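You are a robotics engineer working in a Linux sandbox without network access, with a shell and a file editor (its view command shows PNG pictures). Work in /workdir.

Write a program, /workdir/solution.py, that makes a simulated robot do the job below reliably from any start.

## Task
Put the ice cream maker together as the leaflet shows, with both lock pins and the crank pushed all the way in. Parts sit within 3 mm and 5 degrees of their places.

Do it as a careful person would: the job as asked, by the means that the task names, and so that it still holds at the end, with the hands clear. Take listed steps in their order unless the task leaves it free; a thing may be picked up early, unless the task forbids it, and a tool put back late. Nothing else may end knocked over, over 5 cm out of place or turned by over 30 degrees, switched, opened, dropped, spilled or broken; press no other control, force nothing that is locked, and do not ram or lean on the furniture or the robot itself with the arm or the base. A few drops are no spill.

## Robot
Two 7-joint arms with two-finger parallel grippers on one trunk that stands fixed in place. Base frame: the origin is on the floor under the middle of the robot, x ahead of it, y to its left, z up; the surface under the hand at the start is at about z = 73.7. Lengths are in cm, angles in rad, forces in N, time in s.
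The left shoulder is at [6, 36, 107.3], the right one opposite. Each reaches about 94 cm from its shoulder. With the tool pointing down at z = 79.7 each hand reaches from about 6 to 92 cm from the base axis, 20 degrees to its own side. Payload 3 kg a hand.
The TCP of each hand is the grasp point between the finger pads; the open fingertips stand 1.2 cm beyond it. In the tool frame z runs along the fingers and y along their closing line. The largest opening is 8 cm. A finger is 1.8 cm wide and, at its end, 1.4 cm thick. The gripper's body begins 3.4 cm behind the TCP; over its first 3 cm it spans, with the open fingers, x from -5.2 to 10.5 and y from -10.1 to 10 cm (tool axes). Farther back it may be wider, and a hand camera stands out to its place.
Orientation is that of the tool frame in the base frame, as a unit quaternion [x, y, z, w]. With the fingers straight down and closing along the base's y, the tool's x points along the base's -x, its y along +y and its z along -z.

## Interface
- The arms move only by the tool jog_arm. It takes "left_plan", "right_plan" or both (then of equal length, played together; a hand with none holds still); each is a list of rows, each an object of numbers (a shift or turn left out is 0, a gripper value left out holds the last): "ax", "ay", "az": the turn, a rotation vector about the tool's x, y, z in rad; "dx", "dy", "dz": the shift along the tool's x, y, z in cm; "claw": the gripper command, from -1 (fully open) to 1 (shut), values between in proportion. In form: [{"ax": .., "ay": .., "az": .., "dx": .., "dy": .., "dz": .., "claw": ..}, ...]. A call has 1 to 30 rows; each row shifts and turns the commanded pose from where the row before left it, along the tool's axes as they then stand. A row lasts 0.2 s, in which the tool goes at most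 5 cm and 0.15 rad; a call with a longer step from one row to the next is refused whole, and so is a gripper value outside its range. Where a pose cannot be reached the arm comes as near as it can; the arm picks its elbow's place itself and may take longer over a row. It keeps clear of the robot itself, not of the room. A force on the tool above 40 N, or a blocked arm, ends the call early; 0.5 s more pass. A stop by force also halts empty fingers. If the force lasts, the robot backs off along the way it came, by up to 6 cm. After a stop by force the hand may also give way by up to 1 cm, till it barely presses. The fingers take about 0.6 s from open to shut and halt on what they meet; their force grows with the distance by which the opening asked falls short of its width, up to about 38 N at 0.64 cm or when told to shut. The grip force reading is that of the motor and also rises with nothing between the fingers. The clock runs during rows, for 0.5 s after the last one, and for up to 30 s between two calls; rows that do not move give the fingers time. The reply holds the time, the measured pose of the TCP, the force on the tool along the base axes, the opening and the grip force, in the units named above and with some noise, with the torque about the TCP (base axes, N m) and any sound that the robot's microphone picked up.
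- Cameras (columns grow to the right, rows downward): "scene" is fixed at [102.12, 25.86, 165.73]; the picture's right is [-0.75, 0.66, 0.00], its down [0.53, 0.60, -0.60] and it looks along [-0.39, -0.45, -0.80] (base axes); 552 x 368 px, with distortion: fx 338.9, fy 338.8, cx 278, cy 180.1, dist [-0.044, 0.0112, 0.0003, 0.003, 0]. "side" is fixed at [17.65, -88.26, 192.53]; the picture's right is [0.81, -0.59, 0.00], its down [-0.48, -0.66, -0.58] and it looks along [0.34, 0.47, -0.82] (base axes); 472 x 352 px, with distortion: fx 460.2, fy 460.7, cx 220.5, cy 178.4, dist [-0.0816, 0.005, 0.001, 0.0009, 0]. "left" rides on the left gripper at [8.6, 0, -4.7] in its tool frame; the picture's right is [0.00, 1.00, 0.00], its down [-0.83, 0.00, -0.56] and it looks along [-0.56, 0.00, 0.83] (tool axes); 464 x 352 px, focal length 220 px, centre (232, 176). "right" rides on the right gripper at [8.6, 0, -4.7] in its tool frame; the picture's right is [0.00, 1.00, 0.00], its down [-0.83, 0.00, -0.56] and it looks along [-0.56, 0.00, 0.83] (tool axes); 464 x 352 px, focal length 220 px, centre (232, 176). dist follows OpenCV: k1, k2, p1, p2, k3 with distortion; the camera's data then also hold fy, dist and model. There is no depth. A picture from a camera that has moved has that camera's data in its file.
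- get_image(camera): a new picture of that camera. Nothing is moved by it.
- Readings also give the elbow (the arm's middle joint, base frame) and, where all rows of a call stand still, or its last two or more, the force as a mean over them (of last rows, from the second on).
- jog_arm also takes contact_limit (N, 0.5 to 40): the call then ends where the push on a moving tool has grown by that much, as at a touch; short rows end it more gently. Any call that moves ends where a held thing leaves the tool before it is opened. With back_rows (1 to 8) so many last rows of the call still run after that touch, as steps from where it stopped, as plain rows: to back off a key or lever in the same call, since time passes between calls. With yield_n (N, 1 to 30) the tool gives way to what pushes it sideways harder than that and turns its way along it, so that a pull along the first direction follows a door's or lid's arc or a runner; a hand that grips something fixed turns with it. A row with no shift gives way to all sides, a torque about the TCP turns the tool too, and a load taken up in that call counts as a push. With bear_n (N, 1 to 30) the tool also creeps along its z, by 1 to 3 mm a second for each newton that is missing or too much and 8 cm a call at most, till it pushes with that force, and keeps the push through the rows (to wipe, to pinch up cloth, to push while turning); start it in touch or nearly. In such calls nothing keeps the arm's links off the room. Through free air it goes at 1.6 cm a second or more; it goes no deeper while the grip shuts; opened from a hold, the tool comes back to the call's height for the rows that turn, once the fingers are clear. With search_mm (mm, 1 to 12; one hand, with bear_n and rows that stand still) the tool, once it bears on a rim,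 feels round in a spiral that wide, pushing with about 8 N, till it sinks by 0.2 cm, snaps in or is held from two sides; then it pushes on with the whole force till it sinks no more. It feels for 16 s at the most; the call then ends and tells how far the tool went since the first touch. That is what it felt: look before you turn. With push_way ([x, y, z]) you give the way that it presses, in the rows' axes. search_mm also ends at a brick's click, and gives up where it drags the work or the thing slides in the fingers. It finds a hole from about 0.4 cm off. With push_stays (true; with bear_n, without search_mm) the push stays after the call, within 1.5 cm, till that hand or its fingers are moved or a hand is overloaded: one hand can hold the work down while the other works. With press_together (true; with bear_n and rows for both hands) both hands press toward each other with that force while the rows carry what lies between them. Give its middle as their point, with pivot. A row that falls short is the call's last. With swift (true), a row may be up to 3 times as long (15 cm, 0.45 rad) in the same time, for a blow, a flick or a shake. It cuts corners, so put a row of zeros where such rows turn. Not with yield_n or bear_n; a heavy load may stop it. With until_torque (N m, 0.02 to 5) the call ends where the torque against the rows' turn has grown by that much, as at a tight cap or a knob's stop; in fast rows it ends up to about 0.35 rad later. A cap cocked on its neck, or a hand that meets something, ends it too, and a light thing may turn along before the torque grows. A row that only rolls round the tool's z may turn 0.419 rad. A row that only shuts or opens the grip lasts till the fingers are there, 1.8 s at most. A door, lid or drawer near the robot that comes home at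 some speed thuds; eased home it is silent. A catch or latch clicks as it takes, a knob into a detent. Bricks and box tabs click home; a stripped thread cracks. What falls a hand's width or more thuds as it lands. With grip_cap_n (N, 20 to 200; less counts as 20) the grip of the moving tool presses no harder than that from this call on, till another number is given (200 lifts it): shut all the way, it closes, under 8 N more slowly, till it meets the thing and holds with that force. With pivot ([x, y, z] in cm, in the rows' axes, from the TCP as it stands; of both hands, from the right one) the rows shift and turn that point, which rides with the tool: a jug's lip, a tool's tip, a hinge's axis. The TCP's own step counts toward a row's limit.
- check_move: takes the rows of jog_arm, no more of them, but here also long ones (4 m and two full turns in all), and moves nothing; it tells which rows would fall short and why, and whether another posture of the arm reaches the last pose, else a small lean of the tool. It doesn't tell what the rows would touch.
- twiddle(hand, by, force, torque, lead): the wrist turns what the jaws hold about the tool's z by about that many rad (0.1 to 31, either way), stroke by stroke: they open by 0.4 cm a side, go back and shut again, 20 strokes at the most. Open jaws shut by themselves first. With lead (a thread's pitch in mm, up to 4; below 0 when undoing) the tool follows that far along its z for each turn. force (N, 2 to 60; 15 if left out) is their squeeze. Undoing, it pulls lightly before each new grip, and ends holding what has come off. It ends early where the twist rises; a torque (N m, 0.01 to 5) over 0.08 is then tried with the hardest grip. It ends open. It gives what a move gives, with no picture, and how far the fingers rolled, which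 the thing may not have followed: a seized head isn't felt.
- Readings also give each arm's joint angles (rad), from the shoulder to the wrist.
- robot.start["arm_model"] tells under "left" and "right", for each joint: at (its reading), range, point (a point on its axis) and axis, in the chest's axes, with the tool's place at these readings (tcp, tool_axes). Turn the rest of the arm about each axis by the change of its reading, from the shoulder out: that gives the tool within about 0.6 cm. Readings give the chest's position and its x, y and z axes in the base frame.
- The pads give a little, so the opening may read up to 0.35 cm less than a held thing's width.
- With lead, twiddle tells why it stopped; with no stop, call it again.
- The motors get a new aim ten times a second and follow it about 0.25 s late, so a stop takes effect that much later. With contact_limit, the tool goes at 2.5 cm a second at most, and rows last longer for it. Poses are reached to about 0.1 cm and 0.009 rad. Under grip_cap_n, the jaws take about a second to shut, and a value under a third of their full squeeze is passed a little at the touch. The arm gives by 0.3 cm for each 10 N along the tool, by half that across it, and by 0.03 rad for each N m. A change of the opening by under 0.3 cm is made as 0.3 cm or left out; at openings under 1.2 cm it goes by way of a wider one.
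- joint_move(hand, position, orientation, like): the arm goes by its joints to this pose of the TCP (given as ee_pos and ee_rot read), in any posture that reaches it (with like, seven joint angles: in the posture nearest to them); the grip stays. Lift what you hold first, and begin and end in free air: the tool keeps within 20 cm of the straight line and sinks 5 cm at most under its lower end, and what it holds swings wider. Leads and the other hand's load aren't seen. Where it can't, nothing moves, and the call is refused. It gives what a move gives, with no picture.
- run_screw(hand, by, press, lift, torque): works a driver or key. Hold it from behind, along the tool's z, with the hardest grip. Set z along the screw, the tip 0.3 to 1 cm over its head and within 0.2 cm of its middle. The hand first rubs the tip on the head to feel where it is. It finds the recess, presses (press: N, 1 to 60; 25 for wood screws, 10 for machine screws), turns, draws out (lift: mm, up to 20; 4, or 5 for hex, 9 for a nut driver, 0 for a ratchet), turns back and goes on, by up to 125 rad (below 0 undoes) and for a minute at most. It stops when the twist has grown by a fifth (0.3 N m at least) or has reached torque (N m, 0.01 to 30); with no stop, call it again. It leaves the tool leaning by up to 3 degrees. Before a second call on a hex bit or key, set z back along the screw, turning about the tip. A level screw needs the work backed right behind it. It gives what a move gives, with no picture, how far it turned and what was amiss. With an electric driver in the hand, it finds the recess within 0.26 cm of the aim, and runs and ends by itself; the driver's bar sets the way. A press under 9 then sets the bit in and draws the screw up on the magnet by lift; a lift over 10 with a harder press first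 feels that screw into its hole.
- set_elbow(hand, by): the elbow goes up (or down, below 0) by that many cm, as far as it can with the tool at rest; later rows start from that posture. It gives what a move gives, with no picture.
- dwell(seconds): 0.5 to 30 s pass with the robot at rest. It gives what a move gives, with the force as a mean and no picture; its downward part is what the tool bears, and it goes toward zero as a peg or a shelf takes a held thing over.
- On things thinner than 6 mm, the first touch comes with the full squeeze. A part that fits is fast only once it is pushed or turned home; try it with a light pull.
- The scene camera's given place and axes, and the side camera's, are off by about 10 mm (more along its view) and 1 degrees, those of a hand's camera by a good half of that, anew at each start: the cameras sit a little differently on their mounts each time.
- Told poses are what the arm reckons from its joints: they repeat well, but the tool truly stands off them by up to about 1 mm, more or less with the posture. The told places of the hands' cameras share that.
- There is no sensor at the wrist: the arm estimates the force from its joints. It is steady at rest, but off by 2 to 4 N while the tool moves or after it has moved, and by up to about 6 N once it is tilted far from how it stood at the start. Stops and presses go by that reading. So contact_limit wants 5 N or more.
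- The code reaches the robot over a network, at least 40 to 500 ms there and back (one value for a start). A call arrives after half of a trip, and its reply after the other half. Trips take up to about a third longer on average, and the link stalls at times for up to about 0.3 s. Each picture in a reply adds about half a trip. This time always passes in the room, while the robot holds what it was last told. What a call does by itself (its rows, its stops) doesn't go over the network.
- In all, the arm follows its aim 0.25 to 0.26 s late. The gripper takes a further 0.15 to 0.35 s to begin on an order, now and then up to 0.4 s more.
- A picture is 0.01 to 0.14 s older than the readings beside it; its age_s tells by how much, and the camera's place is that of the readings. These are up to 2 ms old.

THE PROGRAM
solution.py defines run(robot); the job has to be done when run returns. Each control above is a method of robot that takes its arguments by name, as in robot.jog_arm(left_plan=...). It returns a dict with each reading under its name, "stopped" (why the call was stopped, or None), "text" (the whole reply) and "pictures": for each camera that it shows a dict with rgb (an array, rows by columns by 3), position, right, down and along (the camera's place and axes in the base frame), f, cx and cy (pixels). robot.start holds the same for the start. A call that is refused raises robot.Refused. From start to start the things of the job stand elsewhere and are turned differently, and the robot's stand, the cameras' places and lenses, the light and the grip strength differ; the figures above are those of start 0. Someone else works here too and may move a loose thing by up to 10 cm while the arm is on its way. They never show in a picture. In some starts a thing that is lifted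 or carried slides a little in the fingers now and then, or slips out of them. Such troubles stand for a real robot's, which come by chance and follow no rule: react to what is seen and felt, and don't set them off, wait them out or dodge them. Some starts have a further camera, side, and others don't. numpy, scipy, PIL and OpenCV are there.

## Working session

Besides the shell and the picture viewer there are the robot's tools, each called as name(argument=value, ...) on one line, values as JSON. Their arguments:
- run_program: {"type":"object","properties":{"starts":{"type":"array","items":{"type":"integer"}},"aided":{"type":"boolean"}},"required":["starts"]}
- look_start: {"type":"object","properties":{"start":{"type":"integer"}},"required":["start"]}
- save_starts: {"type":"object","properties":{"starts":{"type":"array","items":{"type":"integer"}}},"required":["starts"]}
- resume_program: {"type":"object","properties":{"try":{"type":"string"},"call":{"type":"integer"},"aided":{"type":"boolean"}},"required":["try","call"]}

Start 0 reads:
clock: 0.0
left_ee_pos: [67.18, 3.89, 105.71]
left_ee_rot: [0.0, 1.0, 0.0, 0.0]
left_wrist_force: [0.0, 0.0, 0.0]
left_ft_torque: [0.0, 0.0, 0.0]
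left_grip_width: 8.0
left_grip_force: 0.0
left_joint angles: [0.499, 0.459, -0.019, 1.466, 0.009, 1.216, 0.476]
left_elbow: [24.89, 25.89, 132.0]
right_ee_pos: [46.35, -45.29, 113.28]
right_ee_rot: [0.001, 1.0, 0.001, -0.001]
right_wrist_force: [0.0, 0.0, 0.0]
right_ft_torque: [0.0, 0.0, 0.0]
right_grip_width: 8.0
right_grip_force: 0.0
right_joint angles: [-0.213, -0.449, -0.012, 2.367, -0.005, 1.223, -0.22]
right_elbow: [-0.09, -34.8, 139.41]
chest position: [-0.01, -0.01, 107.3]
chest axes: [[1.0, 0.0, 0.0], [0.0, 1.0, 0.0], [0.0, 0.0, 1.0]]
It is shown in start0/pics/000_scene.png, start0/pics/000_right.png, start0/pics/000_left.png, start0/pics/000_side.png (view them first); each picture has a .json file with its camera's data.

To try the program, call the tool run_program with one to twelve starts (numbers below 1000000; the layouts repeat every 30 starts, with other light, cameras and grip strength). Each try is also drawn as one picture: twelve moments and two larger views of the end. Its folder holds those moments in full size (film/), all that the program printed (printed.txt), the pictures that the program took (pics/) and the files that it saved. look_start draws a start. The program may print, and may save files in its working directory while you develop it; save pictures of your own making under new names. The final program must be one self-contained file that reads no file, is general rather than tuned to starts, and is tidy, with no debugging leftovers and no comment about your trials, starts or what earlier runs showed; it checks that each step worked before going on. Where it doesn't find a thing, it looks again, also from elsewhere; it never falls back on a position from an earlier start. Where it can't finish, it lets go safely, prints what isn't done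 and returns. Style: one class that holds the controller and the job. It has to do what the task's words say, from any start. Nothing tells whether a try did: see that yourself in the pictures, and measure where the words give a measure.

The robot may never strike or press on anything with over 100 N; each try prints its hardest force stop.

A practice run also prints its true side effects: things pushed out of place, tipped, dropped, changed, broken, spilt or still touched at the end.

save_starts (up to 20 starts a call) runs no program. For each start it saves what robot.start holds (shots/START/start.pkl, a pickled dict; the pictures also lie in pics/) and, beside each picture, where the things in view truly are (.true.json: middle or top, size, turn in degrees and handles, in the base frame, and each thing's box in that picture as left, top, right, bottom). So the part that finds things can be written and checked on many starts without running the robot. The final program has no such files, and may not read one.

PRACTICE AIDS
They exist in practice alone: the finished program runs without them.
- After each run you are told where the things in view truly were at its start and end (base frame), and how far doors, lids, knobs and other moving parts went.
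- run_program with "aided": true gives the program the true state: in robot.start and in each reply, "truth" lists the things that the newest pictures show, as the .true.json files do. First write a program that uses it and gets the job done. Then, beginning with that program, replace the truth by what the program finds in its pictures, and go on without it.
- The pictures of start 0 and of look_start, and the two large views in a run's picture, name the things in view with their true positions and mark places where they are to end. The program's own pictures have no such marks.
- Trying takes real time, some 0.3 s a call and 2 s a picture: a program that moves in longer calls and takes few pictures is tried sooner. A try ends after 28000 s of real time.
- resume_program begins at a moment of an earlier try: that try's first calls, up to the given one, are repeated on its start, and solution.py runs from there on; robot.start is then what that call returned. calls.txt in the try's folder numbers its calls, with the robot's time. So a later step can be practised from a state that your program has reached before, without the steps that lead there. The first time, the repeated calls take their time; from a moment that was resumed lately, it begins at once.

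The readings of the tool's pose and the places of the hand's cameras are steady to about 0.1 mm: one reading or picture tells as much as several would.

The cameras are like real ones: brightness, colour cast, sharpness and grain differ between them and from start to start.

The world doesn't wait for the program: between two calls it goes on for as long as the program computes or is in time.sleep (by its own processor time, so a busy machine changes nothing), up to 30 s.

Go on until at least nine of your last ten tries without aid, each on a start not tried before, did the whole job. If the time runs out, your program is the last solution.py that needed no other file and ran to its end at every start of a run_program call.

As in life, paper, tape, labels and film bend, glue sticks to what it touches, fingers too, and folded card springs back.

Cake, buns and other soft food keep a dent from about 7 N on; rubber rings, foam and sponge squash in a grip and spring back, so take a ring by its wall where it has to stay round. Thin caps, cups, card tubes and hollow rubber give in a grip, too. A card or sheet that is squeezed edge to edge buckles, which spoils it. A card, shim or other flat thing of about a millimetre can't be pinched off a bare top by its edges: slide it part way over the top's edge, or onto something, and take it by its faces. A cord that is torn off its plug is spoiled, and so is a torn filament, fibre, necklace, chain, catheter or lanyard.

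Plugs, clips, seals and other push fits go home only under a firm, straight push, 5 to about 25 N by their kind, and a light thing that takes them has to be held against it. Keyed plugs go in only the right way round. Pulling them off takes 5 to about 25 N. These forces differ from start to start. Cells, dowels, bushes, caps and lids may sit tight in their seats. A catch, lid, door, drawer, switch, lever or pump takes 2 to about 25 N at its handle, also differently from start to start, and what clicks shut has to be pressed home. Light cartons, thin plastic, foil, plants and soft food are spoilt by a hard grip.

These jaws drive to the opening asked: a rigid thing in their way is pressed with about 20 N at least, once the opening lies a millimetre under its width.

```bash
cd /workdir; ls -laR . | head -60; nproc; free -g; python3 -c "import cv2, numpy, scipy; print(cv2.__version__, numpy.__version__, scipy.__version__)"; python3 --version; pip list 2>/dev/null
```

```text
.:
total 16
drwxr-xr-x  4 agent agent 4096 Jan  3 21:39 .
drwxr-xr-x 22 root  root  4096 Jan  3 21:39 ..
drwxr-xr-x  2 agent agent 4096 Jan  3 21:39 pics
drwxr-xr-x  3 agent agent 4096 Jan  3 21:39 start0

./pics:
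total 8
drwxr-xr-x 2 agent agent 4096 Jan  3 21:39 .
drwxr-xr-x 4 agent agent 4096 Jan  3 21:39 ..

./start0:
total 12
drwxr-xr-x 3 agent agent 4096 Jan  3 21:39 .
drwxr-xr-x 4 agent agent 4096 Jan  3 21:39 ..
drwxr-xr-x 2 agent agent 4096 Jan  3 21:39 pics

./start0/pics:
total 1156
drwxr-xr-x 2 agent agent   4096 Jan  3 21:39 .
drwxr-xr-x 3 agent agent   4096 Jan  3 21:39 ..
-rw-r--r-- 1 agent agent    193 Jan  1  1970 000_left.json
-rw-r--r-- 1 agent agent 239760 Jan  1  1970 000_left.png
-rw-r--r-- 1 agent agent    195 Jan  1  1970 000_right.json
-rw-r--r-- 1 agent agent 267374 Jan  1  1970 000_right.png
-rw-r--r-- 1 agent agent    273 Jan  1  1970 000_scene.json
-rw-r--r-- 1 agent agent 348482 Jan  1  1970 000_scene.png
-rw-r--r-- 1 agent agent    272 Jan  1  1970 000_side.json
-rw-r--r-- 1 agent agent 292030 Jan  1  1970 000_side.png
2
               total        used        free      shared  buff/cache   available
Mem:               3           0           3           0           0           3
Swap:              0           0           0
4.12.0 2.3.5 1.16.1
Python 3.13.15
```

View /workdir/start0/pics/000_scene.png

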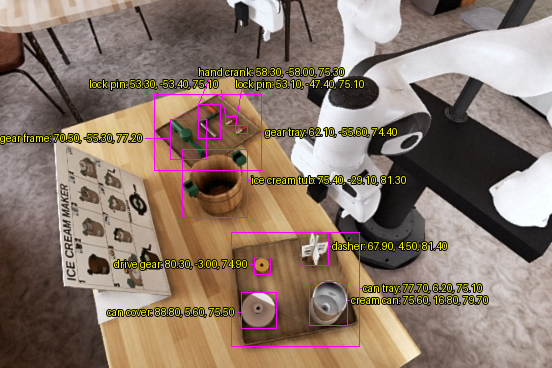

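View /workdir/start0/pics/000_right.png

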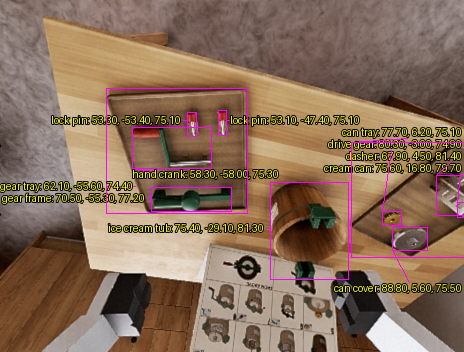

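View /workdir/start0/pics/000_left.png

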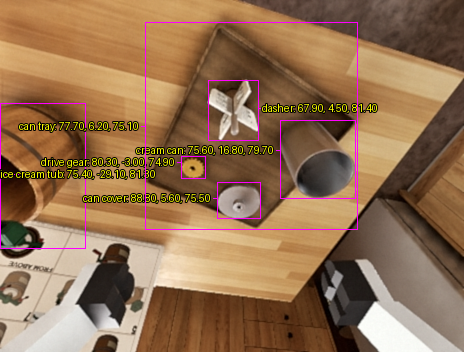

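View /workdir/start0/pics/000_side.png

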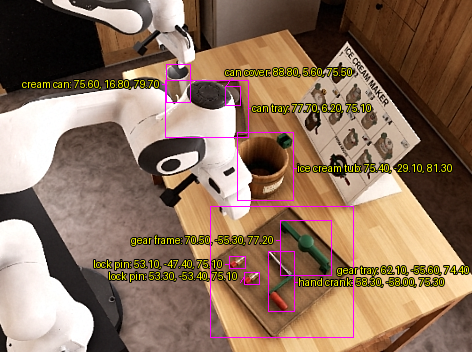

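save_starts(starts=[0,1,2,3,4,5,6,7,8,9,10,11,12,13,14,15,16,17,18,19])

```text
shots/0: start.pkl, pics/000_scene.true.json, pics/000_right.true.json, pics/000_left.true.json, pics/000_side.true.json
shots/1: start.pkl, pics/000_scene.true.json, pics/000_right.true.json, pics/000_left.true.json, pics/000_side.true.json
shots/2: start.pkl, pics/000_scene.true.json, pics/000_right.true.json, pics/000_left.true.json, pics/000_side.true.json
shots/3: start.pkl, pics/000_scene.true.json, pics/000_right.true.json, pics/000_left.true.json, pics/000_side.true.json
shots/4: start.pkl, pics/000_scene.true.json, pics/000_right.true.json, pics/000_left.true.json, pics/000_side.true.json
shots/5: start.pkl, pics/000_scene.true.json, pics/000_right.true.json, pics/000_left.true.json, pics/000_side.true.json
shots/6: start.pkl, pics/000_scene.true.json, pics/000_right.true.json, pics/000_left.true.json, pics/000_side.true.json
shots/7: start.pkl, pics/000_scene.true.json, pics/000_right.true.json, pics/000_left.true.json, pics/000_side.true.json
shots/8: start.pkl, pics/000_scene.true.json, pics/000_right.true.json, pics/000_left.true.json, pics/000_side.true.json
shots/9: start.pkl, pics/000_scene.true.json, pics/000_right.true.json, pics/000_left.true.json, pics/000_side.true.json
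shots/10: start.pkl, pics/000_scene.true.json, pics/000_right.true.json, pics/000_left.true.json, pics/000_side.true.json
shots/11: start.pkl, pics/000_scene.true.json, pics/000_right.true.json, pics/000_left.true.json, pics/000_side.true.json
shots/12: start.pkl, pics/000_scene.true.json, pics/000_right.true.json, pics/000_left.true.json, pics/000_side.true.json
shots/13: start.pkl, pics/000_scene.true.json, pics/000_right.true.json, pics/000_left.true.json, pics/000_side.true.json
shots/14: start.pkl, pics/000_scene.true.json, pics/000_right.true.json, pics/000_left.true.json, pics/000_side.true.json
shots/15: start.pkl, pics/000_scene.true.json, pics/000_right.true.json, pics/000_left.true.json, pics/000_side.true.json
shots/16: start.pkl, pics/000_scene.true.json, pics/000_right.true.json, pics/000_left.true.json, pics/000_side.true.json
shots/17: start.pkl, pics/000_scene.true.json, pics/000_right.true.json, pics/000_left.true.json, pics/000_side.true.json
shots/18: start.pkl, pics/000_scene.true.json, pics/000_right.true.json, pics/000_left.true.json, pics/000_side.true.json
shots/19: start.pkl, pics/000_scene.true.json, pics/000_right.true.json, pics/000_left.true.json, pics/000_side.true.json
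```

```bash
cd /workdir; cat start0/pics/*.json; ls -R shots | head -40
```

```text
{"position": [58.54, 3.9, 110.47], "right": [0.0012, 1.0, -0.0012], "down": [0.8263, -0.0003, 0.5633], "along": [0.5633, -0.0016, -0.8263], "f": 220.4, "cx": 232.0, "cy": 176.0, "age_s": 0.039}{"position": [37.76, -45.28, 117.96], "right": [0.0013, 1.0, 0.0006], "down": [0.8272, -0.0014, 0.5619], "along": [0.5619, -0.0002, -0.8272], "f": 220.4, "cx": 232.0, "cy": 176.0, "age_s": 0.015}{"position": [102.12, 25.86, 165.73], "right": [-0.7505, 0.6608, 0.0], "down": [0.5299, 0.6018, -0.5975], "along": [-0.3949, -0.4485, -0.8018], "f": 338.9, "cx": 278.0, "cy": 180.1, "fy": 338.8, "dist": [-0.044, 0.0112, 0.0003, 0.003, 0], "model": "radial", "age_s": 0.066}{"position": [17.65, -88.26, 192.53], "right": [0.8101, -0.5863, 0.0], "down": [-0.4793, -0.6624, -0.5758], "along": [0.3376, 0.4664, -0.8176], "f": 460.2, "cx": 220.5, "cy": 178.4, "fy": 460.7, "dist": [-0.0816, 0.005, 0.001, 0.0009, 0], "model": "radial", "age_s": 0.08}shots:
0
1
10
11
12
13
14
15
16
17
18
19
2
3
4
5
6
7
8
9

shots/0:
pics
start.pkl

shots/0/pics:
000_left.json
000_left.png
000_left.true.json
000_right.json
000_right.png
000_right.true.json
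000_scene.json
000_scene.png
000_scene.true.json
000_side.json
000_side.png
000_side.true.json
```

```bash
cd /workdir; cat shots/0/pics/000_scene.true.json; echo; python3 -c "
import pickle
s=pickle.load(open('shots/0/start.pkl','rb'))
for k,v in s.items():
    if k=='pictures':
        for c,p in v.items(): print(c,{a:(b.shape if a=='rgb' else b) for a,b in p.items()})
    else: print(k,repr(v))
"
```

```text
{"time_s": 0.0, "things": [{"name": "ice cream tub", "centre": [75.4, -29.1, 81.3], "size": [19.6, 15.2, 15.2], "yaw": -2.0, "tilt": 0, "foot_top_z": [73.7, 88.9], "box": [182, 149, 247, 217]}, {"name": "cream can", "centre": [75.6, 16.8, 79.7], "size": [8.0, 8.0, 10.8], "yaw": 10.0, "tilt": 0, "foot_top_z": [74.3, 85.1], "box": [309, 281, 347, 325]}, {"name": "dasher", "centre": [67.9, 4.5, 81.4], "size": [7.0, 7.0, 14.2], "yaw": -121.0, "tilt": 0, "foot_top_z": [74.3, 88.5], "box": [301, 232, 328, 265]}, {"name": "can cover", "centre": [88.8, 5.6, 75.5], "size": [8.9, 8.9, 2.5], "yaw": 10.0, "tilt": 0, "foot_top_z": [74.3, 76.8], "box": [241, 292, 276, 328]}, {"name": "drive gear", "centre": [80.3, -3.0, 74.9], "size": [4.2, 4.0, 1.2], "yaw": -121.0, "tilt": 0, "foot_top_z": [74.3, 75.5], "box": [254, 257, 270, 274]}, {"name": "gear frame", "centre": [70.5, -55.3, 77.2], "size": [18.6, 4.2, 5.8], "yaw": -88.0, "tilt": 0, "foot_top_z": [74.3, 80.1], "box": [170, 119, 206, 159]}, {"name": "lock pin", "centre": [53.1, -47.4, 75.1], "size": [1.6, 4.8, 1.6], "yaw": -88.0, "tilt": 0, "foot_top_z": [74.3, 75.9], "box": [235, 125, 247, 133]}, {"name": "lock pin", "centre": [53.3, -53.4, 75.1], "size": [1.6, 4.8, 1.6], "yaw": -88.0, "tilt": 0, "foot_top_z": [74.3, 75.9], "box": [225, 116, 236, 125]}, {"name": "hand crank", "centre": [58.3, -58.0, 75.3], "size": [15.0,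 9.3, 2.0], "yaw": -88.0, "tilt": 0, "foot_top_z": [74.3, 76.3], "box": [198, 104, 220, 138]}, {"name": "can tray", "centre": [77.7, 6.2, 75.1], "size": [26.5, 30.0, 2.8], "yaw": -121.0, "tilt": 0, "foot_top_z": [73.7, 76.5], "box": [231, 232, 359, 346]}, {"name": "gear tray", "centre": [62.1, -55.6, 74.4], "size": [26.5, 30.0, 1.5], "yaw": -88.0, "tilt": 0, "foot_top_z": [73.7, 75.2], "box": [154, 94, 261, 170]}]}
stopped None
text 'clock: 0.0\nleft_ee_pos: [67.18, 3.89, 105.71]\nleft_ee_rot: [0.0, 1.0, 0.0, 0.0]\nleft_wrist_force: [0.0, 0.0, 0.0]\nleft_ft_torque: [0.0, 0.0, 0.0]\nleft_grip_width: 8.0\nleft_grip_force: 0.0\nleft_joint angles: [0.499, 0.459, -0.019, 1.466, 0.009, 1.216, 0.476]\nleft_elbow: [24.89, 25.89, 132.0]\nright_ee_pos: [46.35, -45.29, 113.28]\nright_ee_rot: [0.001, 1.0, 0.001, -0.001]\nright_wrist_force: [0.0, 0.0, 0.0]\nright_ft_torque: [0.0, 0.0, 0.0]\nright_grip_width: 8.0\nright_grip_force: 0.0\nright_joint angles: [-0.213, -0.449, -0.012, 2.367, -0.005, 1.223, -0.22]\nright_elbow: [-0.09, -34.8, 139.41]\nchest position: [-0.01, -0.01, 107.3]\nchest axes: [[1.0, 0.0, 0.0], [0.0, 1.0, 0.0], [0.0, 0.0, 1.0]]'
clock 0.0
left_ee_pos [67.18, 3.89, 105.71]
left_ee_rot [0.0, 1.0, 0.0, 0.0]
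left_wrist_force [0.0, 0.0, 0.0]
left_ft_torque [0.0, 0.0, 0.0]
left_grip_width 8.0
left_grip_force 0.0
left_joint angles [0.499, 0.459, -0.019, 1.466, 0.009, 1.216, 0.476]
left_elbow [24.89, 25.89, 132.0]
right_ee_pos [46.35, -45.29, 113.28]
right_ee_rot [0.001, 1.0, 0.001, -0.001]
right_wrist_force [0.0, 0.0, 0.0]
right_ft_torque [0.0, 0.0, 0.0]
right_grip_width 8.0
right_grip_force 0.0
right_joint angles [-0.213, -0.449, -0.012, 2.367, -0.005, 1.223, -0.22]
right_elbow [-0.09, -34.8, 139.41]
chest position [-0.01, -0.01, 107.3]
chest axes [[1.0, 0.0, 0.0], [0.0, 1.0, 0.0], [0.0, 0.0, 1.0]]
scene {'position': array([102.12,  25.86, 165.73]), 'right': array([-0.7505,  0.6608,  0.    ]), 'down': array([ 0.5299,  0.6018, -0.5975]), 'along': array([-0.3949, -0.4485, -0.8018]), 'f': 338.9, 'cx': 278.0, 'cy': 180.1, 'fy': 338.8, 'dist': array([-0.044 ,  0.0112,  0.0003,  0.003 ,  0.    ]), 'model': 'radial', 'age_s': 0.066, 'rgb': (368, 552, 3)}
right {'position': array([ 37.76, -45.28, 117.96]), 'right': array([1.3e-03, 1.0e+00, 6.0e-04]), 'down': array([ 0.8272, -0.0014,  0.5619]), 'along': array([ 5.619e-01, -2.000e-04, -8.272e-01]), 'f': 220.4, 'cx': 232.0, 'cy': 176.0, 'age_s': 0.015, 'rgb': (352, 464, 3)}
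left {'position': array([ 58.54,   3.9 , 110.47]), 'right': array([ 0.0012,  1.    , -0.0012]), 'down': array([ 8.263e-01, -3.000e-04,  5.633e-01]), 'along': array([ 0.5633, -0.0016, -0.8263]), 'f': 220.4, 'cx': 232.0, 'cy': 176.0, 'age_s': 0.039, 'rgb': (352, 464, 3)}
side {'position': array([ 17.65, -88.26, 192.53]), 'right': array([ 0.8101, -0.5863,  0.    ]), 'down': array([-0.4793, -0.6624, -0.5758]), 'along': array([ 0.3376,  0.4664, -0.8176]), 'f': 460.2, 'cx': 220.5, 'cy': 178.4, 'fy': 460.7, 'dist': array([-0.0816,  0.005 ,  0.001 ,  0.0009,  0.    ]), 'model': 'radial', 'age_s': 0.08, 'rgb': (352, 472, 3)}
arm_model {'left': {'at': [0.49829, 0.4592, -0.01885, 1.46555, 0.0096, 1.21667, 0.47735], 'range': [[-2.86234, 2.86234], [-1.72788, 1.72788], [-2.86234, 2.86234], [0.10472, 3.03687], [-2.86234, 2.86234], [-0.57596, 3.12414], [-3.64774, 2.07694]], 'point': [[6.0, 36.0, 0.0], [6.0, 36.0, 0.0], [18.3, 29.31, 28.33], [24.87, 25.91, 24.67], [59.35, 7.95, 19.11], [59.35, 7.95, 19.11], [67.17, 3.89, 8.41]], 'axis': [[0.0, 0.0, -1.0], [0.478, 0.8784, 0.0], [-0.3893, 0.2118, -0.8964], [0.463, 0.8863, 0.0084], [-0.8328, 0.4318, 0.3464], [0.4601, 0.8879, -0.0006], [-0.0001, 0.0008, 1.0]], 'slides': [False, False, False, False, False, False, False], 'tcp': [67.17, 3.88, -1.59], 'tool_axes': [[-1.0, 0.0008, -0.0001], [0.0008, 1.0, -0.0008], [0.0001, -0.0008, -1.0]]}, 'right': {'at': [-0.21241, -0.44838, -0.01222, 2.36736, -0.00471, 1.22417, -0.22061], 'range': [[-2.86234, 2.86234], [-1.72788, 1.72788], [-2.86234, 2.86234], [0.10472, 3.03687], [-2.86234, 2.86234], [-0.57596, 3.12414], [-3.64774, 2.07694]], 'point': [[6.0, -36.0, 0.0], [6.0, -36.0, 0.0], [-7.39, -33.11, 28.48], [-0.14, -34.78, 32.05], [37.81, -43.37, 26.7], [37.81, -43.37, 26.7], [46.38, -45.29, 15.99]], 'axis':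 [[0.0, 0.0, 1.0], [0.2107, 0.9775, 0.0], [-0.4238, 0.0914, 0.9012], [0.2215, 0.9752, 0.0053], [0.917, -0.2064, -0.3412], [0.2199, 0.9755, 0.0009], [-0.0013, 0.0012, -1.0]], 'slides': [False, False, False, False, False, False, False], 'tcp': [46.36, -45.28, 5.99], 'tool_axes': [[-1.0, 0.0011, 0.0013], [0.0011, 1.0, 0.0012], [-0.0013, 0.0012, -1.0]]}}
```

save_starts(starts=[20,21,22,23,24,25,26,27,28,29])

```text
shots/20: start.pkl, pics/000_scene.true.json, pics/000_right.true.json, pics/000_left.true.json, pics/000_side.true.json
shots/21: start.pkl, pics/000_scene.true.json, pics/000_right.true.json, pics/000_left.true.json, pics/000_side.true.json
shots/22: start.pkl, pics/000_scene.true.json, pics/000_right.true.json, pics/000_left.true.json, pics/000_side.true.json
shots/23: start.pkl, pics/000_scene.true.json, pics/000_right.true.json, pics/000_left.true.json, pics/000_side.true.json
shots/24: start.pkl, pics/000_scene.true.json, pics/000_right.true.json, pics/000_left.true.json, pics/000_side.true.json
shots/25: start.pkl, pics/000_scene.true.json, pics/000_right.true.json, pics/000_left.true.json, pics/000_side.true.json
shots/26: start.pkl, pics/000_scene.true.json, pics/000_right.true.json, pics/000_left.true.json, pics/000_side.true.json
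shots/27: start.pkl, pics/000_scene.true.json, pics/000_right.true.json, pics/000_left.true.json, pics/000_side.true.json
shots/28: start.pkl, pics/000_scene.true.json, pics/000_right.true.json, pics/000_left.true.json, pics/000_side.true.json
shots/29: start.pkl, pics/000_scene.true.json, pics/000_right.true.json, pics/000_left.true.json, pics/000_side.true.json
```

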